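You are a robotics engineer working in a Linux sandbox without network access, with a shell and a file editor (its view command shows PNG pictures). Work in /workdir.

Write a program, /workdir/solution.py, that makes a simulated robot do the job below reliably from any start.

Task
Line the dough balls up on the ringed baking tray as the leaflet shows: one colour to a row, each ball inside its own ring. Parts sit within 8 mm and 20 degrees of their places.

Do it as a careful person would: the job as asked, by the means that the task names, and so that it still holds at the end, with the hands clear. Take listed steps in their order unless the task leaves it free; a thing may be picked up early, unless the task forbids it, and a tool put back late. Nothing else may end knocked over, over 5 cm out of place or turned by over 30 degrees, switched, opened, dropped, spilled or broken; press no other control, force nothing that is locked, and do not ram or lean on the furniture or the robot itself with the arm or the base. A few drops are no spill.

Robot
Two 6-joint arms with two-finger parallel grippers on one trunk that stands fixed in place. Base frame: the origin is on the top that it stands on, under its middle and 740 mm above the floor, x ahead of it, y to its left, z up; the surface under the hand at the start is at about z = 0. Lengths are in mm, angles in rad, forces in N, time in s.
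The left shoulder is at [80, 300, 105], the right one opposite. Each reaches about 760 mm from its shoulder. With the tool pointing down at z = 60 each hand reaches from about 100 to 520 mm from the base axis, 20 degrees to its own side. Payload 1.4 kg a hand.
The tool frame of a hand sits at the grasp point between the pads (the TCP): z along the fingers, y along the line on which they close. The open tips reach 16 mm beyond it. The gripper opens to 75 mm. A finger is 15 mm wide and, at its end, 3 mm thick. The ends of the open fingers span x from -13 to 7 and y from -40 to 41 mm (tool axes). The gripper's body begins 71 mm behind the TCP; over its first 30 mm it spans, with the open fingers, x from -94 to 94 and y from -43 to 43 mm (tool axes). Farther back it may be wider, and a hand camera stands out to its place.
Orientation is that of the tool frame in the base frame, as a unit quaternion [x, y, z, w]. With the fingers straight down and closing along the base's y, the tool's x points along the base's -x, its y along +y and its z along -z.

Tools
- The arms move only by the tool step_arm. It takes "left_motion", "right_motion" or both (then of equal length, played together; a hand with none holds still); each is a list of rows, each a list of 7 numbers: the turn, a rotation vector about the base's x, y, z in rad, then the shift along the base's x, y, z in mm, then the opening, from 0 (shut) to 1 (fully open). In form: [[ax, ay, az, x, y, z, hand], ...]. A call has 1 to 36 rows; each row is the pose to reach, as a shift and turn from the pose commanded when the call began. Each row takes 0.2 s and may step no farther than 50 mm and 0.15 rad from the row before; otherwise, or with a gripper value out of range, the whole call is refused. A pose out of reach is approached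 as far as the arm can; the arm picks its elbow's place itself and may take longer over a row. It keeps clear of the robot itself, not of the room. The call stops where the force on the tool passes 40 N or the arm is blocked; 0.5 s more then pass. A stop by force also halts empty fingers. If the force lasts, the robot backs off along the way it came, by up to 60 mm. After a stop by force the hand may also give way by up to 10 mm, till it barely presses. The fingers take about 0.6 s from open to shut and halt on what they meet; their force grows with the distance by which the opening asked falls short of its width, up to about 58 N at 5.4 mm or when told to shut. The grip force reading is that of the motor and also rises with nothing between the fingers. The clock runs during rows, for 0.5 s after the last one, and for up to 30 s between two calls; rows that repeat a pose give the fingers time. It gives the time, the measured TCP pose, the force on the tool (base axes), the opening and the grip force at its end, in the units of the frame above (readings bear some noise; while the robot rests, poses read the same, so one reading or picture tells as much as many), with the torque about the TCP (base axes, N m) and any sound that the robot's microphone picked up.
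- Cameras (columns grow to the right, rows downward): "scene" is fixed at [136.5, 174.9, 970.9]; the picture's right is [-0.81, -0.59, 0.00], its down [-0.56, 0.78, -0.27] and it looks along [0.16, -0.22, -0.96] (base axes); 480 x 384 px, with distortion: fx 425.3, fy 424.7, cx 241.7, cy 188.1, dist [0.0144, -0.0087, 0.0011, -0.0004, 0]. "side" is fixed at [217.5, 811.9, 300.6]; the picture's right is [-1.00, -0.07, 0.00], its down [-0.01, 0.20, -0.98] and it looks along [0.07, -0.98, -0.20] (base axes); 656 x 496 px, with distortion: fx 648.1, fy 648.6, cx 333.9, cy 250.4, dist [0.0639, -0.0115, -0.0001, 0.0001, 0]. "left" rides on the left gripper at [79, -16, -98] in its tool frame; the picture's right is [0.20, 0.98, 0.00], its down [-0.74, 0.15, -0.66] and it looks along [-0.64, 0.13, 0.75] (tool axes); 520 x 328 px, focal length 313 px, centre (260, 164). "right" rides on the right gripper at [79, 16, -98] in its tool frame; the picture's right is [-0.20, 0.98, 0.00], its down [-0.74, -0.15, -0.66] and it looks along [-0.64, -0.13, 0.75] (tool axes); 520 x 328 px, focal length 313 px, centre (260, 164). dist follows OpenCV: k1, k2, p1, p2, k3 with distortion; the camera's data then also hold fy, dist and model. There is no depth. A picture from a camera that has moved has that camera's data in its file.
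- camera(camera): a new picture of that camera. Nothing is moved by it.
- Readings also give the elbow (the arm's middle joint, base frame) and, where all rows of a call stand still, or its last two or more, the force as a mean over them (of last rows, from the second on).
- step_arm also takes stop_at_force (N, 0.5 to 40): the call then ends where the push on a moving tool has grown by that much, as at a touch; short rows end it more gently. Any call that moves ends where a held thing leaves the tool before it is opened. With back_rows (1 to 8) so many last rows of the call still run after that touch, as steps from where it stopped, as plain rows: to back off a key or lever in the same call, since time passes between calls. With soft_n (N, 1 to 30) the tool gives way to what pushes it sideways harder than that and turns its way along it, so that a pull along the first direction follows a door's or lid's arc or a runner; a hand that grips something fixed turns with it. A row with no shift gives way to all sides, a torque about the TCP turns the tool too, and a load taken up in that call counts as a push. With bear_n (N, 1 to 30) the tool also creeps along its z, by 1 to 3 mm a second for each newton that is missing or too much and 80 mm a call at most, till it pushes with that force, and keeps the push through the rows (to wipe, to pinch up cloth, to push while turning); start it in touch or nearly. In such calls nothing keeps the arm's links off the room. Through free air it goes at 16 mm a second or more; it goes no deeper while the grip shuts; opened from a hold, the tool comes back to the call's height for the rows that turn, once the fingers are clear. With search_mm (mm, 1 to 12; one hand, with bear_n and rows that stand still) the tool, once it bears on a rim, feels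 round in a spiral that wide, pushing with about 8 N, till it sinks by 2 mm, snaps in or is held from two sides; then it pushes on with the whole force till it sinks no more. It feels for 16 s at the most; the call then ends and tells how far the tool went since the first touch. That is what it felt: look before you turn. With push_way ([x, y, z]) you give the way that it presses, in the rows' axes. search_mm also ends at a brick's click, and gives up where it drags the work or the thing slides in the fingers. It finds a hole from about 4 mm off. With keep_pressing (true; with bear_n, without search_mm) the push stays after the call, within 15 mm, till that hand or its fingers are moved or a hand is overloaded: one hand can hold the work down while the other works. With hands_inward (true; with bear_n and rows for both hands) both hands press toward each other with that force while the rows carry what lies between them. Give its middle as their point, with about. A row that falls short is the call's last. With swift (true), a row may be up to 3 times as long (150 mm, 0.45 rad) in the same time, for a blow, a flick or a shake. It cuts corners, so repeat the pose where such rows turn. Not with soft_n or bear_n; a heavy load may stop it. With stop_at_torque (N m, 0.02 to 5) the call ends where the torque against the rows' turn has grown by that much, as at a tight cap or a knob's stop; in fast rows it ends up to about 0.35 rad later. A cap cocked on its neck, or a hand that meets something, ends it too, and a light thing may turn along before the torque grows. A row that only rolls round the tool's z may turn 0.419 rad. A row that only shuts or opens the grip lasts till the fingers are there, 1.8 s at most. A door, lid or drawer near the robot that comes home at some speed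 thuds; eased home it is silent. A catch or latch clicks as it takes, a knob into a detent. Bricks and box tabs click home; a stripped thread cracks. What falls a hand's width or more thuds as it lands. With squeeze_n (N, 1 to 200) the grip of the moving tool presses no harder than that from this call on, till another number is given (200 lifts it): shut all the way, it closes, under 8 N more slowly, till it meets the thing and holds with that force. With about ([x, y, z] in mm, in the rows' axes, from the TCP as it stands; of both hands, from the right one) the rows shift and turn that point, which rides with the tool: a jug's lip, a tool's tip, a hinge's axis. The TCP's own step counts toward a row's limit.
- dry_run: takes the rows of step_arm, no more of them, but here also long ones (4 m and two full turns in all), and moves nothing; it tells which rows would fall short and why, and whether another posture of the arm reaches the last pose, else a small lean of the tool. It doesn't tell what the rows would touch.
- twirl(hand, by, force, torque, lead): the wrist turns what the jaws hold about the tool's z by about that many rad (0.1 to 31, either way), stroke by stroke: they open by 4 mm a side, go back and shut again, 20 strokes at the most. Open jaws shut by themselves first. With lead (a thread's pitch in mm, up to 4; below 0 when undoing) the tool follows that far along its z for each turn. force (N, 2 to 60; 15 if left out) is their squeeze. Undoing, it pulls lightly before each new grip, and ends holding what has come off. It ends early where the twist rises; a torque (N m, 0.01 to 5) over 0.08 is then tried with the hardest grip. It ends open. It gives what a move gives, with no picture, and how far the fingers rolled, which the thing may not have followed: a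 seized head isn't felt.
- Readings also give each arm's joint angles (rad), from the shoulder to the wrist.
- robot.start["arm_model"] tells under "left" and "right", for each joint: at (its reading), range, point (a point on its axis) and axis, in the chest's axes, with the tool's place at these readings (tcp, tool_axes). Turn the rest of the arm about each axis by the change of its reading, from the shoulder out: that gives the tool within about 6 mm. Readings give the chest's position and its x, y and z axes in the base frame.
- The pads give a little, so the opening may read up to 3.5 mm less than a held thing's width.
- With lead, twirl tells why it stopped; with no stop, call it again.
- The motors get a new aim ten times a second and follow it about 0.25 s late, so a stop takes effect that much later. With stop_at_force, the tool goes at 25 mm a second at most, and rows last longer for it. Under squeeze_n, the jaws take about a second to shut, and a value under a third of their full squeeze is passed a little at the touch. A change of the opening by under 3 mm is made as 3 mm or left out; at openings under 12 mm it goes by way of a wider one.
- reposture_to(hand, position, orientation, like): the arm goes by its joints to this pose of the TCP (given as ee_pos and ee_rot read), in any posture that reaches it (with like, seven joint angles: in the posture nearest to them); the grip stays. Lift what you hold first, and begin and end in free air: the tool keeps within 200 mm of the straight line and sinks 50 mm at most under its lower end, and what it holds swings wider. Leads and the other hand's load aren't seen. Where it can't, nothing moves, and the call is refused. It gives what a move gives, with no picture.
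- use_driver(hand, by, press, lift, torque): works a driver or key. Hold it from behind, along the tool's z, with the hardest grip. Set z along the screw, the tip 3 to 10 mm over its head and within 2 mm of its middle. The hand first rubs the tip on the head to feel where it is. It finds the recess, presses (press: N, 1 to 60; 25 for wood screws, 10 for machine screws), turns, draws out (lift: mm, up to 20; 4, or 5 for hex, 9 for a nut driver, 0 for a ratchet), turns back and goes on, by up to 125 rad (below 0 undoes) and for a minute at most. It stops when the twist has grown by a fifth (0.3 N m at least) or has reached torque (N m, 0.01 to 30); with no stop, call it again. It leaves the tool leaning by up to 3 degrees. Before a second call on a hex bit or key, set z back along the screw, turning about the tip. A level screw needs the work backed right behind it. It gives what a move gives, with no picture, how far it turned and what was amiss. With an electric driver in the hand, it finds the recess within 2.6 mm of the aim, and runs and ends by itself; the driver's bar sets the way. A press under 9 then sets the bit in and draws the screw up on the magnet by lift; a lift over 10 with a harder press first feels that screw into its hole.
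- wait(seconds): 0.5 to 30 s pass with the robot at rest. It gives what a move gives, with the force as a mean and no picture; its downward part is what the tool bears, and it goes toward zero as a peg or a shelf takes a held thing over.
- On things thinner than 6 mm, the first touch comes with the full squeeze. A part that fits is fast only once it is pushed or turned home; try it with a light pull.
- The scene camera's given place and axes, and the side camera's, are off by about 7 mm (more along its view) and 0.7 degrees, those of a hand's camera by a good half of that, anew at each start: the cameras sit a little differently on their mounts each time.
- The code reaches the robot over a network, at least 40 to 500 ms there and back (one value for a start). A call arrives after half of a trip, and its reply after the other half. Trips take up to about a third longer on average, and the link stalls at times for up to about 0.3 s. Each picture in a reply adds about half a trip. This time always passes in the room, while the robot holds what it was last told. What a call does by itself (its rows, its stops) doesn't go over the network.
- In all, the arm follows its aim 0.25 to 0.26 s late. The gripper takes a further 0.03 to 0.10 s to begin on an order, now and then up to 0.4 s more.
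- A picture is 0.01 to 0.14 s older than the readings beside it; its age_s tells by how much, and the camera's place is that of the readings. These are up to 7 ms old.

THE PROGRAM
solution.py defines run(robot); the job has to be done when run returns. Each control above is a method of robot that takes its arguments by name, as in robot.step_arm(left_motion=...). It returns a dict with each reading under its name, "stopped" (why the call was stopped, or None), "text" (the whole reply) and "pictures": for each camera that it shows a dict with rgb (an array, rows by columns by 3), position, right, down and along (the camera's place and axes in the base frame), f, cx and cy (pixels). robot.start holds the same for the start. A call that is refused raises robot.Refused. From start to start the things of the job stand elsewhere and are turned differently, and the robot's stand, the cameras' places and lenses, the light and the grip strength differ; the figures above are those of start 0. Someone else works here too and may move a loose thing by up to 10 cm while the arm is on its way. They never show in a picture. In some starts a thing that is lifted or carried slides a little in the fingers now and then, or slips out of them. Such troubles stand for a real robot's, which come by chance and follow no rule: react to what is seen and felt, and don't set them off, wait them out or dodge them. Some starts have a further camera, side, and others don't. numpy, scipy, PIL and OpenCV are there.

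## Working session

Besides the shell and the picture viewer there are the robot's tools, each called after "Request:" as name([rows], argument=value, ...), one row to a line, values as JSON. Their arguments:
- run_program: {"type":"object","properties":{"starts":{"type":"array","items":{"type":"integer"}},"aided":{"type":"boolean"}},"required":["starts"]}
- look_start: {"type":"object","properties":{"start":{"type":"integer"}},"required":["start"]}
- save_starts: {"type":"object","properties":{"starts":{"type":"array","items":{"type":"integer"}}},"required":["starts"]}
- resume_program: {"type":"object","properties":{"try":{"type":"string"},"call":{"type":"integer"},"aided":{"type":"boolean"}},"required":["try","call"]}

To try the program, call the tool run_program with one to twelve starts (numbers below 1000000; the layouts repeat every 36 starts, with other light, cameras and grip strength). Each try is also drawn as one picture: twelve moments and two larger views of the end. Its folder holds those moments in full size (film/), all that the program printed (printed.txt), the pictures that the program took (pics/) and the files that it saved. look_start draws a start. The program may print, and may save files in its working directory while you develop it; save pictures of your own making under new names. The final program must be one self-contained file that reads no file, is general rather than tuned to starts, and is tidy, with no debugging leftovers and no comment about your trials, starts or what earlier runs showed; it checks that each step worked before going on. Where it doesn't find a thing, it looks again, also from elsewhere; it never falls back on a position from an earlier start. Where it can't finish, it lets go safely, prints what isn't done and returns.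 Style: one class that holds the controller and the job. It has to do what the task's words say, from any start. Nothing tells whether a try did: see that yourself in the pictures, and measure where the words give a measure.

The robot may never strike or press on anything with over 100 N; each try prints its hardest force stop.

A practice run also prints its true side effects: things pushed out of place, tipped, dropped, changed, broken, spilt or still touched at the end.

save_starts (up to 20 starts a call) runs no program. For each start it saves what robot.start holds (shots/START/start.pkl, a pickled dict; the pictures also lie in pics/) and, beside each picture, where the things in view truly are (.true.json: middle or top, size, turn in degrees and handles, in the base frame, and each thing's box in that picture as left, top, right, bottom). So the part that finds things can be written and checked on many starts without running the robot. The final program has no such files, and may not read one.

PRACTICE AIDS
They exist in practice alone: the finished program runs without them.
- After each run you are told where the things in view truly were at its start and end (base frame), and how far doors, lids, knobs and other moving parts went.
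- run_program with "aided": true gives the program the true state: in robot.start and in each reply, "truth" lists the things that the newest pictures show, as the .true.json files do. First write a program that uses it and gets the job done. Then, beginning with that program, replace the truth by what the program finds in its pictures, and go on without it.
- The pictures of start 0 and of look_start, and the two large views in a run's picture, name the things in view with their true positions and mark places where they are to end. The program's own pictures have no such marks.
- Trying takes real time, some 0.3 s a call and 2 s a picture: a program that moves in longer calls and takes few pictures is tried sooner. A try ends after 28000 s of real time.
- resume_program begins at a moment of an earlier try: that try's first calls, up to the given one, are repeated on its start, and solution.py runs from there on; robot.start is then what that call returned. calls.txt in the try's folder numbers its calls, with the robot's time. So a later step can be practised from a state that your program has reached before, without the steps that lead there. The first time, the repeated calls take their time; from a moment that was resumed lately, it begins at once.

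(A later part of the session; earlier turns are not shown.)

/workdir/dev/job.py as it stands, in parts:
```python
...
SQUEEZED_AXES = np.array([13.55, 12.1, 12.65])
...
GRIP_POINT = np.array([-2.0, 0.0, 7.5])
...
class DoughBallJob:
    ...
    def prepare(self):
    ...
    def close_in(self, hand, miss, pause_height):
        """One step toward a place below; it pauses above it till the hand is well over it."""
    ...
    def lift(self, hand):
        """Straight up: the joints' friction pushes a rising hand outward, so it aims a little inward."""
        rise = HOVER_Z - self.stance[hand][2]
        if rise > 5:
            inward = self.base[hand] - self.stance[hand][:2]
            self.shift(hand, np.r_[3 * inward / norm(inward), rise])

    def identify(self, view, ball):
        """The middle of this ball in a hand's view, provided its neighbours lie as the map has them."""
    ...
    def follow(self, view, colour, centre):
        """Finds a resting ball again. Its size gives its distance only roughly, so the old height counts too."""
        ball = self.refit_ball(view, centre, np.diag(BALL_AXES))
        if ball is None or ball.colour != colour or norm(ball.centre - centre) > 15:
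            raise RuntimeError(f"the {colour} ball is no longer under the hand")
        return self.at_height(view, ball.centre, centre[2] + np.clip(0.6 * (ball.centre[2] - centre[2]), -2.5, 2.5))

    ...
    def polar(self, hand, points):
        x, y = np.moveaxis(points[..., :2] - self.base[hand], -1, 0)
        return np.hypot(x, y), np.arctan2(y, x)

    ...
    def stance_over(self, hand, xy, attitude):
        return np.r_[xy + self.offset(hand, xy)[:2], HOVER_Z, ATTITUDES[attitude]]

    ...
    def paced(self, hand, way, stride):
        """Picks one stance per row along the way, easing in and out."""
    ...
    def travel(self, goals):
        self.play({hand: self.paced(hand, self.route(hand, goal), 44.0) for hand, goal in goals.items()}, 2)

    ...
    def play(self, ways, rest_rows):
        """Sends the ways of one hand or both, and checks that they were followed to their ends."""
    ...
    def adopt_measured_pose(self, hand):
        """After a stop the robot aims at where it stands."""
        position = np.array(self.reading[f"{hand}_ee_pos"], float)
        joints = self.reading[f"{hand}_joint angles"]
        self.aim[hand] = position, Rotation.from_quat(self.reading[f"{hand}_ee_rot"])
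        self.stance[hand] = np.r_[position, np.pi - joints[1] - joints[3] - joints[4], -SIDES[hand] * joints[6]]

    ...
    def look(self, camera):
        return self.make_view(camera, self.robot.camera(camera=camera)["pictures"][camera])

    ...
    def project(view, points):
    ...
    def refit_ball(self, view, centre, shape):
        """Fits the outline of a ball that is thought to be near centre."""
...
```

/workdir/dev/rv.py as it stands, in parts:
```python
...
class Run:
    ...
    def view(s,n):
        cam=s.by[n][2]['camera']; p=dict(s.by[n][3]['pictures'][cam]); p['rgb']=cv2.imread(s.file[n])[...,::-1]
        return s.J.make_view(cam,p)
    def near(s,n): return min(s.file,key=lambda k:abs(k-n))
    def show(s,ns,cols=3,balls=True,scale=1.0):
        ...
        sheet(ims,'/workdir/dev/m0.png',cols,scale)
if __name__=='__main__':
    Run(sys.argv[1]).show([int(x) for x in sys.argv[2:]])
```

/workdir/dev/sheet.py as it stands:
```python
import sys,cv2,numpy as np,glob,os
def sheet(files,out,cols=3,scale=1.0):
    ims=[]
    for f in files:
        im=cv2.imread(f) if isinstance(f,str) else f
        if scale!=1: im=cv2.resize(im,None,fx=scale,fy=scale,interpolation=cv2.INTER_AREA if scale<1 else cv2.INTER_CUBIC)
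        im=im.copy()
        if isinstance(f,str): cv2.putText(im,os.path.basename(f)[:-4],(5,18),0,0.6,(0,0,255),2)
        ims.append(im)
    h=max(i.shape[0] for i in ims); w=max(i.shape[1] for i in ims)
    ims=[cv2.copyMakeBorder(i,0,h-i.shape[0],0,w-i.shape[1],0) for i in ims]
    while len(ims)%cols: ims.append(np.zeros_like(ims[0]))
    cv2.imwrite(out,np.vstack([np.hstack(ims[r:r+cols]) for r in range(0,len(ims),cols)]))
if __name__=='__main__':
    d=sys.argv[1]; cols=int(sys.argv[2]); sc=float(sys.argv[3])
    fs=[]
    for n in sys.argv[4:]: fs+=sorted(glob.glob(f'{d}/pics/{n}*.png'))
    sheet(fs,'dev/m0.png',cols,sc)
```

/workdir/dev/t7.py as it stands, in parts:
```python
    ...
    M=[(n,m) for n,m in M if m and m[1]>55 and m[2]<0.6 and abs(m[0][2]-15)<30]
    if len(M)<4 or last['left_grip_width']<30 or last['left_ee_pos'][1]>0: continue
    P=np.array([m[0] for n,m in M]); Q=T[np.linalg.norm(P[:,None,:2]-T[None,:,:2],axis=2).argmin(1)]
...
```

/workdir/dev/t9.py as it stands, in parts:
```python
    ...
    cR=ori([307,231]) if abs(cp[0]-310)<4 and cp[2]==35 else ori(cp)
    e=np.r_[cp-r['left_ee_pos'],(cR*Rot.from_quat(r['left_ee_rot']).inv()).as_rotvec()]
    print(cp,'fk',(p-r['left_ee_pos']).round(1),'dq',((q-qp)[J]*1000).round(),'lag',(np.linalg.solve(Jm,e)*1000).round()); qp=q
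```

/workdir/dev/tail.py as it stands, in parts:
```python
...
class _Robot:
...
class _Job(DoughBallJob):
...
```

```bash
cd /workdir; sed -n '/^def run(robot):/,$p' runs/015_start15/solution.py | tail -32; head -c 1500 runs/015_start15/cycles.txt
```

```text
def run(robot):
    r = _Robot(robot)
    try: _Job(r).run()
    finally: _pickle.dump((r.start, r.log), open("log.pkl", "wb"))

def run(robot):
    r=_Robot(robot); J=_Job(r); J.prepare()
    h=J.active
    def fmt(): return '%.1f/%.1f%s'%(J.reading[h+'_grip_width'],J.reading[h+'_grasp_force'],'!' if J.reading['stopped'] else '')
    def go(ws,**k):
        t0=r.t
        J.reading=r.step_arm(**{h+'_motion':[[0.]*6+[w/75] for w in ws]},**k)
        if J.reading['stopped']: J.adopt_measured_pose(h)
        return fmt(),r.t-t0
    balls=iter(sorted(J.balls,key=lambda b:abs(J.polar(h,b.xy)[0]-280)))
    def nextball():
        ball=next(balls); J.lift(h)
        J.travel({h:J.stance_over(h,ball.xy,26)}); v=J.look(h); c=J.identify(v,ball)
        for _ in range(2):
            J.close_in(h,c-v.tcp-v.turn.apply(GRIP_POINT),20.); v=J.look(h); c=J.follow(v,ball.colour,c)
        return c,norm(J.last.centre-v.position),J.last.roundness
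    f=open('cycles.txt','w')
    for name,opn in (('a46',46),('b38',38),('c46',46),('d33',33),('e46',46)):
        c,r0,q0=nextball(); go([opn]); W=[]; br=[]; O=[]
        for rep in range(36):
            s,dt=go([0]*6,squeeze_n=1); w=J.reading[h+'_grip_width']; W.append(w); s2,_=go([opn,opn]); O.append(J.reading[h+'_grip_width'])
            print(name,s,'%.1f'%dt,s2,file=f)
            if w<22 or rep==35:
                v=J.look(h); b=J.refit_ball(v,c,np.diag(BALL_AXES))
                if b is None or b.roundness<q0-.17 or norm(b.centre-v.position)-r0>4:
                    br.append(rep); c,r0,q0=nextball(); go([opn])
        print(name,'broke',br,'w',np.sort(W)[[0,1,2,4,9,18,27,34,35]],'open',min(O),max(O))
a46 24.4/1.5 3.6 46.2/0.1
a46 25.5/1.1 3.6 46.5/0.0
a46 24.6/1.4 3.6 45.6/0.0
a46 24.9/0.8 3.7 45.9/0.0
a46 24.1/2.0 3.6 46.2/0.0
a46 24.4/1.1 3.5 46.5/0.0
a46 24.6/1.6 3.5 45.6/0.0
a46 24.9/1.9 3.4 45.9/0.1
a46 24.1/1.6 3.6 46.2/0.1
a46 25.2/1.2 3.6 46.2/0.1
a46 24.6/1.0 3.6 45.6/0.0
a46 24.9/1.5 3.5 45.9/0.0
a46 24.1/1.6 3.5 46.2/0.1
a46 24.4/1.3 3.8 46.5/0.0
a46 24.6/1.3 3.5 45.6/0.1
a46 24.9/1.5 3.4 45.9/0.0
a46 24.9/0.9 3.6 45.9/0.0
a46 24.4/1.3 3.6 46.2/0.0
a46 24.4/0.9 3.6 45.4/0.0
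a46 23.8/1.3 3.6 45.9/0.0
a46 24.1/1.5 3.6 46.2/0.0
a46 25.2/1.0 3.5 46.2/0.1
a46 25.5/0.7 3.4 46.5/0.1
a46 24.6/1.6 3.6 45.6/0.1
a46 24.1/1.6 3.7 45.9/0.0
a46 24.4/1.3 3.6 46.2/0.2
a46 24.4/1.1 3.6 45.4/0.1
a46 23.8/1.5 3.6 45.9/0.1
a46 24.1/1.9 3.6 46.2/0.1
a46 25.2/0.8 3.4 46.2/0.0
a46 24.4/1.7 3.5 45.4/0.2
a46 24.1/1.8 3.5 45.9/0.1
a46 24.1/1.4 3.5 46.2/0.1
a46 24.4/1.1 3.7 45.4/0.1
a46 23.8/1.8 3.6 45.9/0.0
a46 24.9/0.9 3.4 45.9/0.1
b38 23.5/2.8 2.8 38.6/0.1
b38 25.5/0.4 3.0 37.5/0.0
b38 24.9/1.9 3.0 37.8/0.0
b38 20.2/12.4 3.6 38.1/0.0
b38 21.8/4.7 2.8 37.8/0.3
b38 24.9/0.7 3.7 38.1/0.1
b38 21.6/5.5 2.9 37.5/0.2
b38 25.5/0.3 3.7 37.5/0.0
b38 25.5/0.8 3.0 37.5/0.0
b38 25.8/0.5 3.0 37.8/0.0
b38 18.8/17.4 3.6 38.4/0.1
b38 23.0/2.7 2.8 38.1/0.0
b38 25.2/1.1 3.0 38.1/0.0
b38 23.0/3.0 3.0 37.8/0.0
b38 25.2/1.2 3.0 38.1/0.3
b38 25.2/1.0 2.9 38.1/0.0
b38 23.0/2.6 2.9 37.8/0.1
b38 21.6/5.2 2.9 37.5/0.1
b38 24.9/1.4 3.7 37.8/0.1
b38 24.9/1.0 2.9 38.1/0.1
b38 25.2/0.6 2.9 38.1/0.1
b38 25.5/0.1 3.0
```

```bash
cd /workdir; cat > dev/tail2.py <<'E'

def run(robot):
    r=_Robot(robot); J=_Job(r)
    try: experiment(r,J)
    finally: _pickle.dump((r.start, r.log), open("log.pkl", "wb"))
def experiment(r,J):
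    J.prepare()
    h=J.active
    def fmt(): return '%.1f/%.1f%s'%(J.reading[h+'_grip_width'],J.reading[h+'_grasp_force'],'!' if J.reading['stopped'] else '')
    def go(ws,dz=0.,**k):
        J.width[h]=ws[-1]
        J.reading=r.step_arm(**{h+'_motion':[[0.]*5+[dz,w/75] for w in ws]},**k)
        if J.reading['stopped']: J.adopt_measured_pose(h)
        return fmt()
    balls=iter(sorted(J.balls,key=lambda b:abs(J.polar(h,b.xy)[0]-280)))
    ball=next(balls); J.lift(h)
    J.travel({h:J.stance_over(h,ball.xy,31)}); v=J.look(h); c=J.identify(v,ball)
    for w in (40,34,28,22,16): go([w,w]); r.camera(camera=h); print('cal',r.n,fmt())
    for rep in range(5):
        go([75,75]); s=go([25],.3*(-1)**rep); n=r.n
        for k in range(7): r.camera(camera=h)
        print('air',n,s,go([25]))
    go([46,46])
    for _ in range(2):
        J.close_in(h,c-v.tcp-v.turn.apply(GRIP_POINT),20.); v=J.look(h); c=J.follow(v,ball.colour,c)
    for rep in range(10):
        go([72,72]); s=go([25],.3*(-1)**rep); n=r.n
        for k in range(7): r.camera(camera=h)
        print('ball',n,s,go([25]))
    for rep in range(3):
        go([40,40]); s=go([0],.3*(-1)**rep,squeeze_n=1); n=r.n
        for k in range(18): r.camera(camera=h)
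        print('sq',n,s,go([0]))
    go([46,46]); J.lift(h)
E
cat dev/job.py dev/tail.py dev/tail2.py > solution.py
```

```text
(no output)
```

Request:
run_program(starts=[12], aided=true)

```text
start 12: the program ran to its end; ended at 113 s after 240 calls; force stops 0; side effects: mocha broken; picture: runs/017_start12/film.png
truly, at the start (base frame, mm): ringed baking tray middle [274.0, 542.0, 14.0], turned -113.0 degrees; chilled dough ball middle [180.0, 192.0, 16.0], turned -6.0 degrees; chilled dough ball middle [294.0, 259.0, 16.0], turned 91.0 degrees; chilled dough ball middle [242.0, 132.0, 16.0], turned 138.0 degrees; chilled dough ball middle [300.0, 137.0, 16.0], turned -130.0 degrees; chilled dough ball middle [235.0, 195.0, 16.0], turned -84.0 degrees; chilled dough ball middle [367.0, 80.0, 16.0], turned 4.0 degrees; chilled dough ball middle [298.0, 199.0, 16.0], turned -153.0 degrees; chilled dough ball middle [307.0, 77.0, 16.0], turned -103.0 degrees; chilled dough ball middle [229.0, 256.0, 16.0], turned -166.0 degrees; chilled dough ball middle [187.0, 67.0, 16.0], turned -104.0 degrees; chilled dough ball middle [185.0, 126.0, 16.0], turned -82.0 degrees; chilled dough ball middle [248.0, 70.0, 16.0], turned -62.0 degrees; chilled dough ball middle [355.0, 204.0, 16.0], turned -12.0 degrees; chilled dough ball middle [174.0, 252.0, 16.0], turned -178.0 degrees; chilled dough ball middle [350.0, 267.0, 16.0], turned -38.0 degrees
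truly, at the end (base frame, mm): ringed baking tray middle [274.0, 542.0, 14.0], turned -113.0 degrees; chilled dough ball middle [180.0, 192.0, 16.0], turned -6.0 degrees; chilled dough ball middle [294.0, 259.0, 16.0], turned 91.0 degrees; chilled dough ball middle [242.0, 132.0, 16.0], turned 138.0 degrees; chilled dough ball middle [300.0, 137.0, 16.0], turned -130.0 degrees; chilled dough ball middle [235.0, 195.0, 16.0], turned -84.0 degrees; chilled dough ball middle [367.0, 80.0, 16.0], turned 4.0 degrees; chilled dough ball middle [298.0, 199.0, 16.0], turned -153.0 degrees; chilled dough ball middle [307.0, 77.0, 16.0], turned -103.0 degrees; chilled dough ball middle [229.0, 256.0, 16.0], turned -166.0 degrees; chilled dough ball middle [187.0, 67.0, 16.0], turned -104.0 degrees; chilled dough ball middle [185.0, 126.0, 16.0], turned -82.0 degrees; chilled dough ball middle [248.0, 70.0, 16.0], turned -62.0 degrees; chilled dough ball middle [355.0, 204.0, 16.0], turned -12.0 degrees; chilled dough ball middle [174.0, 252.0, 16.0], turned -178.0 degrees; chilled dough ball middle [350.0, 267.0, 16.0], turned -38.0 degrees
cal 12 39.9/0.1
cal 14 33.9/0.0
cal 16 27.9/0.1
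cal 18 21.9/0.0
cal 20 15.9/0.1
air 22 25.2/0.1 25.2/0.1
air 32 24.9/0.1 24.9/0.1
air 42 24.9/0.0 24.9/0.0
air 52 25.5/0.1 25.5/0.0
air 62 25.2/0.1 25.2/0.1
ball 77 24.0/2.1! 24.0/2.2
ball 87 24.0/2.5! 24.0/2.8
ball 97 23.7/2.7! 23.7/3.2
ball 107 24.0/2.2! 24.0/1.9
ball 117 24.9/0.1! 24.9/0.1
ball 127 24.9/0.1 24.9/0.1
ball 137 24.6/0.0 24.6/0.1
ball 147 24.6/0.0 24.6/0.0
ball 157 24.9/0.0 24.9/0.1
ball 167 24.9/0.0 24.9/0.1
sq 177 21.3/2.1 21.3/1.7
sq 198 21.6/1.7 21.6/1.5
sq 219 21.3/2.3 21.3/1.8
```

```bash
cd /workdir; cat > dev/g1.py <<'E'
from rv import *
R=Run('017')
for n in (21,22,23,24,76,77,78,79,86,87,96,97,106,107,116,117,118,126,127,176,177,178,196):
    l=R.by[n]; print(n,l[1],l[3].get('t'),l[3].get('stopped'),l[3].get('taken'))
R.show([12,16,20,78,108,118,178,186,195],balls=False,scale=.8)
E
cd dev; python3 g1.py; sed -n '76,80p;115,120p;176,180p' ../runs/017*/calls.txt
```

```text
21 step_arm 26.2 None None
22 step_arm 27.4 None None
23 camera None None 
24 camera None None 
76 step_arm 52.2 None None
77 step_arm 53.3 stopped in row 1 (left hand): the held thing left the tool; the commanded pose is now the measured one None
78 camera None None 
79 camera None None 
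86 step_arm 56.2 None None
87 step_arm 57.3 stopped in row 1 (left hand): the held thing left the tool; the commanded pose is now the measured one None
96 step_arm 60.2 None None
97 step_arm 61.4 stopped in row 1 (left hand): the held thing left the tool; the commanded pose is now the measured one None
106 step_arm 64.4 None None
107 step_arm 65.5 stopped in row 1 (left hand): the held thing left the tool; the commanded pose is now the measured one None
116 step_arm 68.4 None None
117 step_arm 69.7 stopped in row 1 (left hand): the held thing left the tool; the commanded pose is now the measured one None
118 camera None None 
126 step_arm 73.2 None None
127 step_arm 74.4 None None
176 step_arm 93.2 None None
177 step_arm 95.2 None None
178 camera None None 
196 step_arm 98.0 None None
76 52.2 s step_arm
77 53.3 s step_arm
78 53.4 s camera
79 53.5 s camera
80 53.6 s camera
115 67.0 s step_arm
116 68.4 s step_arm
117 69.7 s step_arm
118 69.7 s camera
119 69.8 s camera
120 70.0 s camera
176 93.2 s step_arm
177 95.2 s step_arm
178 95.3 s camera
179 95.4 s camera
180 95.5 s camera
```

View /workdir/dev/m0.png

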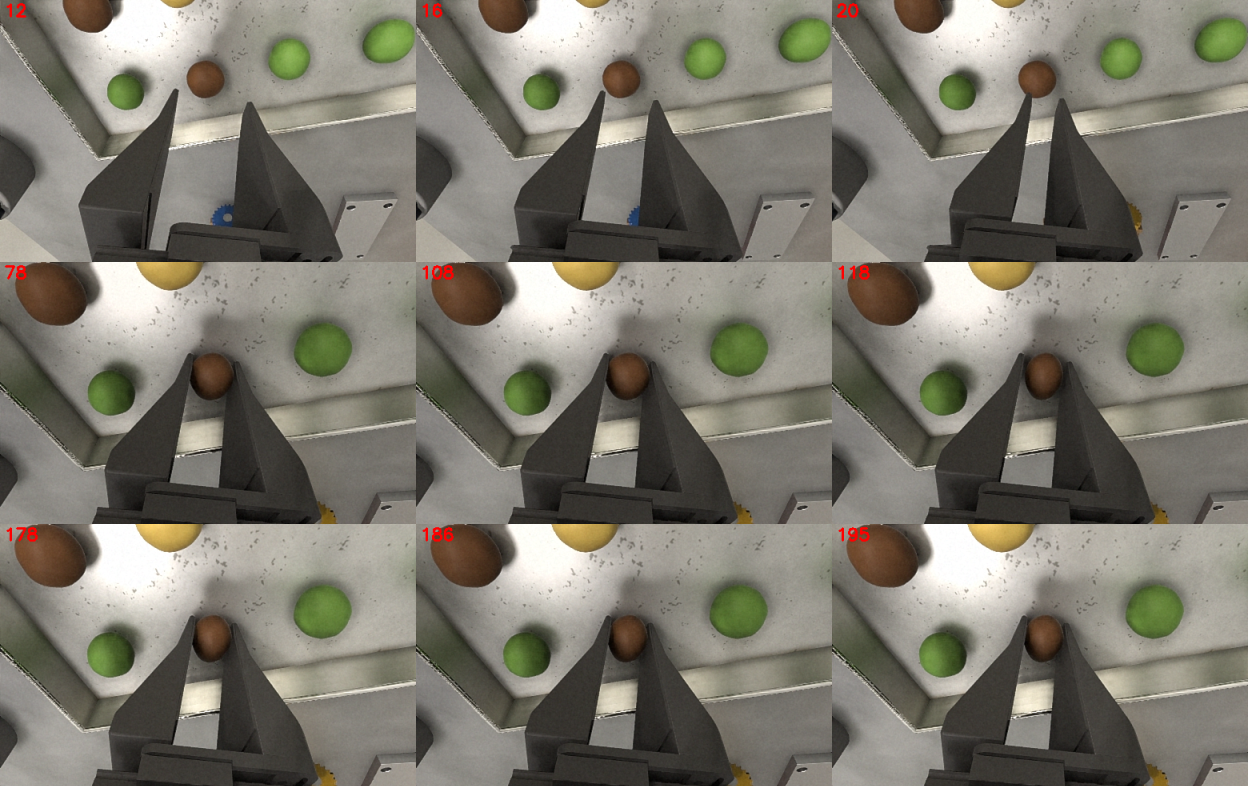

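```bash
cd /workdir; cat > dev/tail2.py <<'E'

def run(robot):
    r=_Robot(robot); J=_Job(r)
    try: experiment(r,J)
    finally: _pickle.dump((r.start, r.log), open("log.pkl", "wb"))
def experiment(r,J):
    J.prepare()
    h=J.active
    def fmt(): return '%.1f/%.1f%s'%(J.reading[h+'_grip_width'],J.reading[h+'_grasp_force'],'!' if J.reading['stopped'] else '')
    def go(ws,dz=0.,**k):
        J.width[h]=ws[-1]
        J.reading=r.step_arm(**{h+'_motion':[[0.]*5+[dz,w/75] for w in ws]},**k)
        if J.reading['stopped']: J.adopt_measured_pose(h)
        return fmt()
    def shift(step,stride=14.):
        way = J.stance[h] + np.linspace(0, 1, 10)[:, None] * np.r_[step, 0, 0]
        try: J.play({h: J.paced(h, way, stride)}, 2)
        except RuntimeError as e: pass
    f=open('cycles.txt','w',buffering=1)
    for dz in (2,-2,5,-5,12,-12):
        go([75,75]); t=r.t; s=go([25],dz); print('air',dz,s,'%.1f'%(r.t-t),end=' | ',file=f)
    print(file=f); J.adopt_measured_pose(h)
    balls=iter(sorted(J.balls,key=lambda b:abs(J.polar(h,b.xy)[0]-280)))
    tool=lambda v,c:v.turn.inv().apply(c-v.tcp)
    nb=n=0
    for w,e in ((25.8,0),(25.2,0),(25.8,1.2),(25.8,-1.2),(25.8,2.2),(25.8,-2.2),(25.2,1.2),(25.2,-1.2),(25.8,3.5),(24.5,0)):
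      try:
        ball=next(balls); J.width[h]=46; J.lift(h)
        J.travel({h:J.stance_over(h,ball.xy,26)}); go([w,w]); v=J.look(h); c=J.identify(v,ball)
        for rep in range(3):
            for k in range(4):
                miss=c-v.tcp-v.turn.apply([-2,e,30])
                m=v.turn.inv().apply(miss)
                if abs(m[1])<.6 and abs(m[0])<2.5 and abs(m[2])<2.5: break
                shift(miss*(1 if norm(miss)>5 else .8)); v=J.look(h); c=J.follow(v,ball.colour,c)
            t0=tool(v,c); s0=fmt(); f0=np.array(J.reading[h+'_contact_force']); q0=J.last.roundness; r0=norm(J.last.centre-v.position)-norm(c-v.position); p0=v.tcp; n0=r.n
            shift(v.turn.apply([0,0,t0[2]-8.5]),4.); s1=fmt(); f1=np.array(J.reading[h+'_contact_force'])-f0
            v=J.look(h); t1=tool(v,c); b=J.refit_ball(v,v.tcp+v.turn.apply([-2,0,8.5]),v.turn.as_matrix()*SQUEEZED_AXES); tb=tool(v,b.centre) if b else np.zeros(3)
            shift([0,0,20.]); s2=fmt()
            shift([0,0,-19.]); go([40,40]); shift([0,0,27.]); go([w,w]); v=J.look(h); c0=c; c=J.follow(v,ball.colour,c)
            broke=J.last.roundness<q0-.15 or norm(J.last.centre-v.position)-norm(c0-v.position)-r0>5; n+=1; nb+=broke
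            print(w,e,ball.colour[0],n0,'k',k,t0.round(1),s0,'>',t1.round(1),tb.round(1),s1,'Fz %.1f'%f1[2],'up',s2,'after',(J.last.centre-c0).round(1),'%.2f'%J.last.roundness,'BROKE'*int(broke),file=f)
            if broke: break
      except RuntimeError as ex: print(w,e,ex,file=f)
    print(nb,n); J.width[h]=46; J.lift(h)
E
cat dev/job.py dev/tail.py dev/tail2.py > solution.py
```

```text
(no output)
```

Request:
run_program(starts=[12,15])

```text
start 12: the program ran to its end; ended at 465 s after 406 calls; force stops 1, the hardest at 40 N; side effects: pandan broken; picture: runs/018_start12/film.png
truly, at the start (base frame, mm): ringed baking tray middle [274.0, 542.0, 14.0], turned -113.0 degrees; chilled dough ball middle [180.0, 192.0, 16.0], turned -6.0 degrees; chilled dough ball middle [294.0, 259.0, 16.0], turned 91.0 degrees; chilled dough ball middle [242.0, 132.0, 16.0], turned 138.0 degrees; chilled dough ball middle [300.0, 137.0, 16.0], turned -130.0 degrees; chilled dough ball middle [235.0, 195.0, 16.0], turned -84.0 degrees; chilled dough ball middle [367.0, 80.0, 16.0], turned 4.0 degrees; chilled dough ball middle [298.0, 199.0, 16.0], turned -153.0 degrees; chilled dough ball middle [307.0, 77.0, 16.0], turned -103.0 degrees; chilled dough ball middle [229.0, 256.0, 16.0], turned -166.0 degrees; chilled dough ball middle [187.0, 67.0, 16.0], turned -104.0 degrees; chilled dough ball middle [185.0, 126.0, 16.0], turned -82.0 degrees; chilled dough ball middle [248.0, 70.0, 16.0], turned -62.0 degrees; chilled dough ball middle [355.0, 204.0, 16.0], turned -12.0 degrees; chilled dough ball middle [174.0, 252.0, 16.0], turned -178.0 degrees; chilled dough ball middle [350.0, 267.0, 16.0], turned -38.0 degrees
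truly, at the end (base frame, mm): ringed baking tray middle [274.0, 542.0, 14.0], turned -113.0 degrees; chilled dough ball middle [181.0, 194.0, 16.0], turned -7.0 degrees; chilled dough ball middle [302.0, 252.0, 16.0], turned 95.0 degrees; chilled dough ball middle [254.0, 136.0, 16.0], turned 144.0 degrees; chilled dough ball middle [301.0, 132.0, 16.0], turned -130.0 degrees; chilled dough ball middle [236.0, 198.0, 16.0], turned -84.0 degrees; chilled dough ball middle [370.0, 81.0, 15.0], turned 5.0 degrees; chilled dough ball middle [300.0, 202.0, 14.0], turned -156.0 degrees; chilled dough ball middle [315.0, 79.0, 16.0], turned -104.0 degrees; chilled dough ball middle [230.0, 259.0, 16.0], turned -166.0 degrees; chilled dough ball middle [186.0, 70.0, 16.0], turned -106.0 degrees; chilled dough ball middle [186.0, 129.0, 16.0], turned -81.0 degrees; chilled dough ball middle [253.0, 70.0, 16.0], turned -62.0 degrees; chilled dough ball middle [358.0, 211.0, 16.0], turned -12.0 degrees; chilled dough ball middle [175.0, 255.0, 16.0], turned -178.0 degrees; chilled dough ball middle [355.0, 270.0, 16.0], turned -41.0 degrees
1 28

start 15: the program ran to its end; ended at 662 s after 416 calls; force stops 0; side effects: none; picture: runs/018_start15/film.png
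truly, at the start (base frame, mm): ringed baking tray middle [243.0, 524.0, 14.0], turned 168.0 degrees; chilled dough ball middle [232.0, 224.0, 16.0], turned -13.0 degrees; chilled dough ball middle [354.0, 276.0, 16.0], turned 84.0 degrees; chilled dough ball middle [286.0, 157.0, 16.0], turned 130.0 degrees; chilled dough ball middle [345.0, 155.0, 16.0], turned -137.0 degrees; chilled dough ball middle [287.0, 220.0, 16.0], turned -92.0 degrees; chilled dough ball middle [405.0, 90.0, 16.0], turned -3.0 degrees; chilled dough ball middle [350.0, 216.0, 16.0], turned -160.0 degrees; chilled dough ball middle [344.0, 94.0, 16.0], turned -110.0 degrees; chilled dough ball middle [289.0, 282.0, 16.0], turned -173.0 degrees; chilled dough ball middle [224.0, 99.0, 16.0], turned -111.0 degrees; chilled dough ball middle [229.0, 158.0, 16.0], turned -89.0 degrees; chilled dough ball middle [285.0, 94.0, 16.0], turned -69.0 degrees; chilled dough ball middle [408.0, 214.0, 16.0], turned -19.0 degrees; chilled dough ball middle [234.0, 285.0, 16.0], turned 175.0 degrees; chilled dough ball middle [410.0, 277.0, 16.0], turned -45.0 degrees
truly, at the end (base frame, mm): ringed baking tray middle [243.0, 524.0, 14.0], turned 168.0 degrees; chilled dough ball middle [232.0, 224.0, 16.0], turned -13.0 degrees; chilled dough ball middle [357.0, 278.0, 16.0], turned 84.0 degrees; chilled dough ball middle [291.0, 162.0, 16.0], turned 133.0 degrees; chilled dough ball middle [344.0, 148.0, 16.0], turned -135.0 degrees; chilled dough ball middle [292.0, 221.0, 16.0], turned -88.0 degrees; chilled dough ball middle [405.0, 90.0, 16.0], turned -3.0 degrees; chilled dough ball middle [355.0, 218.0, 16.0], turned -163.0 degrees; chilled dough ball middle [340.0, 85.0, 16.0], turned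 -112.0 degrees; chilled dough ball middle [289.0, 282.0, 16.0], turned -173.0 degrees; chilled dough ball middle [230.0, 100.0, 16.0], turned -117.0 degrees; chilled dough ball middle [229.0, 158.0, 16.0], turned -89.0 degrees; chilled dough ball middle [287.0, 90.0, 16.0], turned -74.0 degrees; chilled dough ball middle [412.0, 212.0, 16.0], turned -10.0 degrees; chilled dough ball middle [234.0, 285.0, 16.0], turned 175.0 degrees; chilled dough ball middle [411.0, 276.0, 16.0], turned -53.0 degrees
1 30
```

```bash
cd /workdir; cat runs/018*/cycles.txt
```

```text
air 2 25.2/0.0 0.8 | air -2 25.2/0.0 1.3 | air 5 24.9/0.0 1.3 | air -5 24.9/0.1 1.4 | air 12 25.2/0.1 1.3 | air -12 24.9/0.1 0.8 | 
25.8 0 b 27 k 2 [-2.1 -0.5 29.8] 26.1/0.0 > [-2.1 -0.4  9.4] [ 0.6 -0.   6.8] 25.5/0.3 Fz 1.2 up 25.5/0.5 after [1.7 0.1 0.7] 0.97 
25.8 0 b 41 k 3 [-2.3  0.6 31.2] 25.5/0.2 > [-3.6 -0.6  8.5] [-0.3 -0.1  5.3] 25.5/0.9 Fz 0.9 up 25.5/1.0 after [ 0.9 -0.2  0.6] 0.95 
25.8 0 b 51 k 1 [-3.2 -0.1 31.6] 25.5/0.0 > [-4.8 -0.5 11.7] [-1.8 -0.   9.3] 25.8/0.4 Fz 2.0 up 25.8/0.1 after [ 0.8 -1.1  0. ] 0.94 
25.2 0 b 65 k 1 [-1.6  0.4 30.3] 24.6/0.1 > [-2.6  0.2  9.3] [-1.4  0.4  8.2] 24.9/1.0 Fz 1.6 up 24.9/0.5 after [2.6 0.8 0.7] 0.94 
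25.2 0 b 75 k 1 [-3.4 -0.1 31.8] 24.9/0.1 > [-5.7  1.4  9.4] [-3.9  0.4  8.4] 25.2/1.1 Fz 2.3 up 25.2/1.2 after [ 1.  -1.3  0.1] 0.94 
25.2 0 b 87 k 2 [-1.8  0.1 30.2] 25.2/0.1 > [-3.   0.7  9.8] [-1.1  0.3  7.5] 25.2/1.0 Fz -0.1 up 25.2/1.5 after [0.4 0.8 0.5] 0.94 
25.8 1.2 y 101 k 1 [-3.1  1.4 29.8] 26.1/0.0 > [-4.8  2.   9.4] [-2.2 -0.2  7.1] 25.5/0.8 Fz 1.3 up 25.5/0.8 after [-0.2 -1.5 -0.5] 0.89 
25.8 1.2 y 115 k 3 [-2.4  1.1 29.5] 25.5/0.0 > [-3.9  1.5  9.6] [-0.3 -0.3  6.2] 25.5/0.6 Fz 1.8 up 25.5/0.8 after [ 2.3 -2.5  0.1] 0.89 
25.8 1.2 y 129 k 3 [-1.7  1.7 29.4] 25.5/0.1 > [-3.8  1.6  9.9] [-0.6 -0.3  5.4] 25.8/0.5 Fz -0.4 up 25.8/0.8 after [ 0.5 -2.4 -0.6] 0.88 
25.8 -1.2 b 149 k 3 [-4.4 -1.3 29. ] 25.8/0.0 > [-5.1 -0.2 10.2] [-3.2 -0.5  8.6] 25.8/1.4 Fz 2.1 up 25.8/0.8 after [ 0.4 -0.4 -0.3] 0.94 
25.8 -1.2 b 161 k 2 [-2.6 -0.9 30.9] 25.8/0.1 > [-3.3 -0.8  9.3] [-0.2 -0.3  6.1] 26.1/1.0 Fz 1.6 up 26.1/0.4 after [0.7 1.3 0.3] 0.95 
25.8 -1.2 b 173 k 2 [-2.9 -0.9 31.4] 26.1/0.2 > [-2.4 -0.5  9.6] [ 0.2 -0.4  7.3] 26.1/0.4 Fz 1.5 up 26.1/0.7 after [-0.1  0.6  0. ] 1.00 
25.8 2.2 g 189 k 2 [-2.5  2.7 28.2] 26.1/0.1 > [-2.6  2.3  8.7] [-0.8  0.3  7.9] 25.5/0.0 Fz 1.3 up 25.5/0.1 after [-2.3  2.3  3.6] 0.62 BROKE
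25.8 -2.2 g 205 k 2 [-1.3 -2.  29.9] 25.5/0.1 > [-1.7 -1.3  9.9] [ 0.2 -0.3  7.2] 25.8/0.3 Fz 1.5 up 25.8/0.2 after [ 1.8 -0.7  0.4] 0.92 
25.8 -2.2 g 219 k 3 [-1.9 -1.9 30.7] 25.8/0.0 > [-2.5 -1.6  8.3] [-0.2 -0.4  4.9] 25.8/0.1 Fz 1.0 up 25.8/0.1 after [1.5 0.5 0.6] 0.92 
25.8 -2.2 g 231 k 2 [-3.  -2.3 31.1] 25.8/0.0 > [-3.3 -1.6 10.2] [-1.4 -0.2  8. ] 25.8/1.0 Fz 2.4 up 25.8/0.3 after [ 2.9 -0.9  0.3] 0.92 
25.2 1.2 g 251 k 3 [-1.8  1.9 30. ] 24.9/0.1 > [-4.3  0.6 14.8] [-0.8  0.1 13.2] 25.5/4.0 Fz 15.4 up 24.9/0.1! after [ 1.2 -0.4 -5. ] 0.91 
25.2 1.2 g 265 k 3 [-2.5  1.2 31.2] 24.9/0.1 > [-5.   1.1 10.2] [-4.2  1.1 10.6] 24.9/0.2 Fz 1.3 up 24.9/1.3 after [ 1.9  4.1 -1. ] 0.84 
25.2 1.2 g 277 k 2 [-3.5  1.6 30.8] 24.9/0.1 > [-4.9  1.5 11.4] [-4.8  1.9 12.7] 25.2/1.4 Fz 4.9 up 25.2/1.5 after [ 1.4  0.4 -0. ] 0.89 
25.2 -1.2 y 291 k 1 [-1.2 -1.3 30.5] 25.2/0.0 > [-2.4 -1.5  8.4] [-0.7  0.1  4.7] 25.2/0.4 Fz 0.1 up 25.2/0.6 after [3.  0.3 0.6] 0.92 
25.2 -1.2 y 303 k 2 [-2.1 -0.8 31. ] 25.2/0.0 > [-1.6 -1.9  8.9] [-0.4  0.4  6.9] 24.9/1.1 Fz 2.3 up 24.9/0.4 after [2.8 0.5 1. ] 1.00 
25.2 -1.2 y 315 k 2 [-3.2 -1.  31. ] 24.9/0.1 > [-3.6 -1.   9.3] [-1.6  0.3  7.5] 25.2/0.4 Fz 2.2 up 24.9/0.5 after [3.3 0.1 0.4] 0.92 
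25.8 3.5 y 329 k 1 [-3.2  3.8 29.9] 26.1/0.2 > [-2.1  3.3  9.4] [ 2.5 -0.6  3.8] 26.1/0.1 Fz 0.2 up 26.1/0.2 after [ 1.3 -2.3  0.8] 0.97 
25.8 3.5 y 345 k 3 [-1.6  3.3 29.6] 26.1/0.1 > [-1.9  2.8 10.5] [ 1.8 -0.5  5.4] 26.1/0.0 Fz 1.0 up 26.1/0.1 after [ 1.5 -2.2  0.8] 1.00 
25.8 3.5 y 359 k 3 [-2.5  3.8 29.9] 26.1/0.1 > [-3.6  3.1  7.9] [-0.3 -0.5  2.2] 26.1/0.2 Fz -0.2 up 26.1/0.1 after [ 4.6 -4.1  0.3] 0.91 
24.5 0 g 375 k 2 [-1.  -0.  30.5] 24.0/0.1 > [-2.7 -0.7 14.4] [-3.4  0.6 19.6] 24.9/4.0 Fz 11.2 up 24.0/0.1! after [ 1.4 -1.1 -1.6] 0.97 
24.5 0 g 385 k 1 [-3.7  0.2 31.1] 24.9/0.0 > [-5.1 -0.4 16.8] [-5.6  0.5 19.1] 24.6/0.0! Fz 0.4 up 24.9/1.1 after [ 1.8  0.6 -2.7] 0.98 
24.5 0 g 397 k 2 [-2.2 -0.4 29.5] 24.9/0.1 > [-3.1  0.3  8.5] [-1.2  0.4  7.5] 24.6/0.8 Fz 2.1 up 24.6/1.6 after [ 1.6 -0.8  0.4] 0.94 
air 2 25.2/0.0 1.7 | air -2 25.5/0.1 1.6 | air 5 25.2/0.1 1.2 | air -5 25.2/0.0 1.7 | air 12 24.4/0.0 1.7 | air -12 24.4/0.2 1.6 | 
25.8 0 y 25 k 1 [-2.3 -0.2 32.3] 25.5/0.1 > [-3.3  0.8  9.2] [-1.8  0.2  6.6] 25.5/0.5 Fz 2.0 up 25.5/0.5 after [1.3 0.7 0.5] 0.98 
25.8 0 y 37 k 2 [-3.3  0.6 30.7] 25.5/0.1 > [-3.6  0.7 11.5] [-2.   0.1  9.3] 25.8/0.0 Fz 1.7 up 25.8/0.8 after [ 1.2 -0.6  0.1] 0.98 
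25.8 0 y 49 k 2 [-2.3  0.1 30.4] 25.8/0.1 > [-3.2 -0.2  9.9] [-1.4  0.   7.5] 25.8/0.8 Fz 0.3 up 25.8/0.6 after [0.1 0.5 0.8] 0.98 
25.2 0 g 63 k 1 [-2.8  0.2 31. ] 24.9/0.0 > [-4.7 -0.2  9.8] [-4.3  0.4  9.9] 25.2/1.9 Fz 1.6 up 25.2/1.5 after [1.  0.6 0.3] 1.00 
25.2 0 g 75 k 2 [-3.5 -0.3 30.3] 25.2/0.0 > [-3.3  0.2 10.1] [-2.6  0.3  9.8] 25.2/1.2 Fz 1.9 up 25.2/1.2 after [0.1 0.2 0.9] 0.98 
25.2 0 g 89 k 3 [-1.3  0.1 31.6] 25.2/0.1 > [-2.3 -0.1  9.8] [-1.9  0.3  9.2] 25.5/0.7 Fz 2.4 up 25.5/1.3 after [2.3 0.3 0.6] 0.95 
25.8 1.2 b 105 k 2 [-4.3  0.8 29.5] 25.5/0.1 > [-3.2  1.3 10.3] [-1.   0.4  7.7] 25.5/0.5 Fz 0.8 up 25.5/1.0 after [0.7 0.2 0.3] 0.98 
25.8 1.2 b 115 k 1 [-3.9  0.8 31.8] 25.5/0.0 > [-5.3  1.7  9.4] [-2.9  0.4  6.6] 25.8/0.1 Fz 1.6 up 25.8/0.3 after [ 0.8 -0.9  0.4] 0.95 
25.8 1.2 b 127 k 2 [-3.4  0.6 31.7] 25.8/0.1 > [-4.2  1.   9.4] [-2.6  0.3  6.5] 25.8/0.2 Fz -0.2 up 25.8/0.5 after [ 0.8 -0.7  0.7] 0.95 
25.8 -1.2 y 143 k 2 [-1.9 -1.5 30.2] 25.8/0.0 > [-3.8 -1.6  9.5] [-0.3 -0.   6.2] 25.8/0.1 Fz 0.2 up 25.8/0.5 after [1.6 1.7 0.2] 1.00 
25.8 -1.2 y 157 k 3 [-2.  -1.1 30.2] 25.8/0.0 > [-2.4 -1.6  9.8] [ 1.4 -0.1  5.7] 26.0/0.5 Fz 1.6 up 26.0/0.4 after [1.5 1.2 0.5] 1.00 
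25.8 -1.2 y 169 k 2 [-3.5 -0.7 31.3] 26.0/0.0 > [-2.9 -0.7  9.2] [ 2.1 -0.3  4.3] 26.3/0.2 Fz 1.3 up 26.3/0.6 after [-0.   1.3  0.3] 1.00 
25.8 2.2 y 183 k 1 [-3.6  1.8 32.1] 26.3/0.0 > [-4.6  0.2  8.4] [-2.1 -0.1  5. ] 25.8/0.9 Fz 2.0 up 25.8/1.1 after [ 0.7 -1.8  0.1] 0.89 
25.8 2.2 y 195 k 2 [-3.4  1.7 30.3] 25.8/0.2 > [-4.   1.4 10.4] [-0.8 -0.3  6.1] 25.8/1.0 Fz 1.6 up 25.8/0.8 after [-0.3 -1.5 -0. ] 0.97 
25.8 2.2 y 207 k 2 [-2.2  1.9 31.2] 25.8/0.0 > [-2.9  0.9  9.1] [ 0.3 -0.   5.9] 26.0/0.5 Fz -0.4 up 26.0/0.7 after [ 0.4 -1.8  0.2] 0.97 
25.8 -2.2 g 225 k 3 [-1.2 -2.2 29.8] 26.0/0.0 > [-2.1 -2.   9.4] [-0.7 -0.1  6.2] 26.0/0.3 Fz 0.5 up 26.0/0.6 after [ 3.2 -0.1  0.3] 0.98 
25.8 -2.2 g 239 k 3 [-2.4 -1.9 30.2] 26.0/0.1 > [-1.9 -1.4  9.2] [-0.7 -0.1  6. ] 26.0/0.3 Fz 1.1 up 26.0/0.0 after [1.6 0.4 0.4] 1.00 
25.8 -2.2 g 251 k 2 [-2.2 -1.7 31.3] 26.0/0.0 > [-2.3 -1.2  8.5] [-0.6 -0.1  5.3] 26.3/0.4 Fz 1.6 up 26.3/0.2 after [1.4 1.1 0.4] 0.97 
25.2 1.2 b 265 k 1 [-3.3  0.6 30.3] 25.2/0.0 > [-4.2  0.8 10.3] [-2.   0.4  7.5] 25.2/0.5 Fz 1.0 up 25.2/0.4 after [ 0.4 -0.4  1. ] 0.92 
25.2 1.2 b 279 k 3 [-2.9  0.8 31.3] 25.2/0.0 > [-2.2  1.3  9.7] [-0.4  0.3  7.1] 25.2/0.0 Fz 0.4 up 25.2/0.2 after [ 0.3 -0.5  0.2] 0.95 
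25.2 1.2 b 289 k 1 [-1.5  0.8 32.4] 25.2/0.1 > [-2.2  0.9 10.3] [-0.9  1.   9.1] 24.9/0.0 Fz -0.7 up 24.9/0.1 after [  5.9   0.8 -12.6] 0.66 BROKE
25.2 -1.2 y 307 k 3 [-2.3 -0.9 29. ] 24.9/0.1 > [-3.7 -1.2  9.8] [-3.1  0.1  9.1] 24.9/1.1 Fz 0.1 up 24.9/1.3 after [1.  0.9 0. ] 0.97 
25.2 -1.2 y 319 k 2 [-3.8 -0.8 30.9] 24.9/0.1 > [-5.4 -0.9 10.2] [-4.8  0.1  9.4] 24.9/0.1 Fz 1.4 up 25.2/0.4 after [1.7 0.2 0.7] 0.92 
25.2 -1.2 y 331 k 2 [-2.1 -1.1 30.6] 25.2/0.0 > [-4.3 -0.7 10.2] [-3.7 -0.1  8.7] 25.2/0.3 Fz -0.2 up 25.2/0.8 after [ 1.2 -0.2 -0.1] 0.95 
25.8 3.5 g 349 k 3 [-2.3  3.6 29.7] 26.3/0.0 > [-1.3  3.4  9.5] [ 1.9 -0.3  6. ] 26.3/0.0 Fz -1.7 up 26.3/0.2 after [-2.2 -1.7  1.1] 1.00 
25.8 3.5 g 361 k 2 [-2.7  3.4 31.9] 26.3/0.1 > [-1.7  3.4 10.8] [ 0.8 -0.3  8.1] 26.3/0.2 Fz 2.0 up 26.3/0.0 after [-1.6 -3.2  0.5] 1.00 
25.8 3.5 g 371 k 1 [-4.1  3.7 30.9] 26.3/0.1 > [-4.3  3.   9.4] [-1.4 -0.3  5.5] 26.3/0.0 Fz 0.4 up 26.3/0.0 after [-0.6 -3.2  0.3] 1.00 
24.5 0 b 385 k 1 [-4.1 -0.  31.7] 24.1/0.1 > [-5.7  0.3  9. ] [-5.8  0.6  8.9] 24.4/2.1 Fz 1.6 up 24.4/1.9 after [ 1.4 -0.7  1. ] 0.89 
24.5 0 b 395 k 1 [-4.1 -0.2 32.1] 24.4/0.2 > [-5.9  0.5 10.8] [-5.4  0.2 10.1] 24.6/1.4 Fz 1.5 up 24.6/1.2 after [0.6 0.7 0.8] 0.91 
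24.5 0 b 407 k 2 [-3.7 -0.  31.9] 24.6/0.1 > [-3.8 -0.6  9.9] [-4.   0.6 10.4] 24.4/1.1 Fz 2.3 up 24.4/1.1 after [ 0.5 -0.5  0.4] 0.91 
```

```bash
cd /workdir/dev; cat > g2.py <<'E'
from rv import *
def crop(R,n):
    n=R.near(n); im=cv2.imread(R.file[n]); v=R.view(n)
    u=R.J.project(v,v.tcp+v.turn.apply([0,0,18])).astype(int)
    im=cv2.resize(im[u[1]-55:u[1]+55,u[0]-65:u[0]+65],None,fx=2.3,fy=2.3,interpolation=cv2.INTER_CUBIC)
    cv2.putText(im,str(n),(5,20),0,.7,(0,0,255),2); return im
if __name__=='__main__':
    ims=[]
    for d,ns in (('018_start12',[187,189,191,197]),('018_start12',[251,253,259,285]),('018_start12',[375,377,383,405]),('018_start15',[287,289,291,297])):
        R=Run(d); ims+=[crop(R,n) for n in ns]
    sheet(ims,'m0.png',4,1.0)
    R=Run('018_start12')
    for n in list(range(184,198))+list(range(250,260)):
        l=R.by[n]
        if l[1]=='step_arm': print(n,l[3]['t'],l[3]['left_ee_pos'],l[3]['left_grip_width'],l[3]['left_grasp_force'],l[3]['left_contact_force'],(l[3]['stopped'] or '')[:70])
E
python3 g2.py
```

```text
184 217.2 [192.1, 65.1, 70.3] 26.1 0.0 [-1.3, 2.7, -0.2] 
186 219.1 [178.8, 62.0, 45.4] 26.1 0.1 [0.2, 0.3, 1.5] 
188 220.4 [176.5, 62.0, 42.5] 26.1 0.1 [1.8, -1.5, 0.0] 
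190 223.4 [177.1, 62.1, 22.8] 25.5 0.0 [-0.2, 0.6, 1.3] 
192 225.3 [176.7, 60.7, 41.2] 25.5 0.1 [-0.2, 0.5, -0.2] 
193 227.1 [177.5, 61.6, 24.9] 25.5 0.0 [-0.3, -0.2, 1.1] 
194 228.5 [177.5, 61.7, 24.9] 39.6 0.0 [0.0, 0.1, 1.0] 
195 230.2 [178.5, 60.8, 48.7] 39.6 0.0 [0.6, 0.0, -1.3] 
196 231.4 [178.2, 60.3, 49.5] 25.5 0.0 [0.1, 0.1, -1.3] 
250 288.7 [293.1, 195.2, 44.2] 24.9 0.1 [2.2, -1.3, -0.3] 
252 291.4 [291.2, 197.0, 28.6] 25.5 4.0 [1.4, -0.1, 15.1] 
254 292.9 [294.5, 195.5, 40.8] 24.9 0.1 [0.5, -0.3, -1.0] stopped in row 4 (left hand): the held thing left the tool; the comman
255 294.7 [291.3, 197.3, 27.3] 25.8 4.8 [0.3, -1.6, 18.6] 
256 295.9 [293.7, 196.2, 22.0] 39.9 0.1 [0.0, -0.2, 0.6] 
257 297.6 [295.3, 195.7, 47.2] 39.9 0.1 [0.7, -0.4, -2.1] 
258 298.9 [294.8, 195.4, 47.5] 24.9 0.2 [0.5, -0.4, -1.2] 
```

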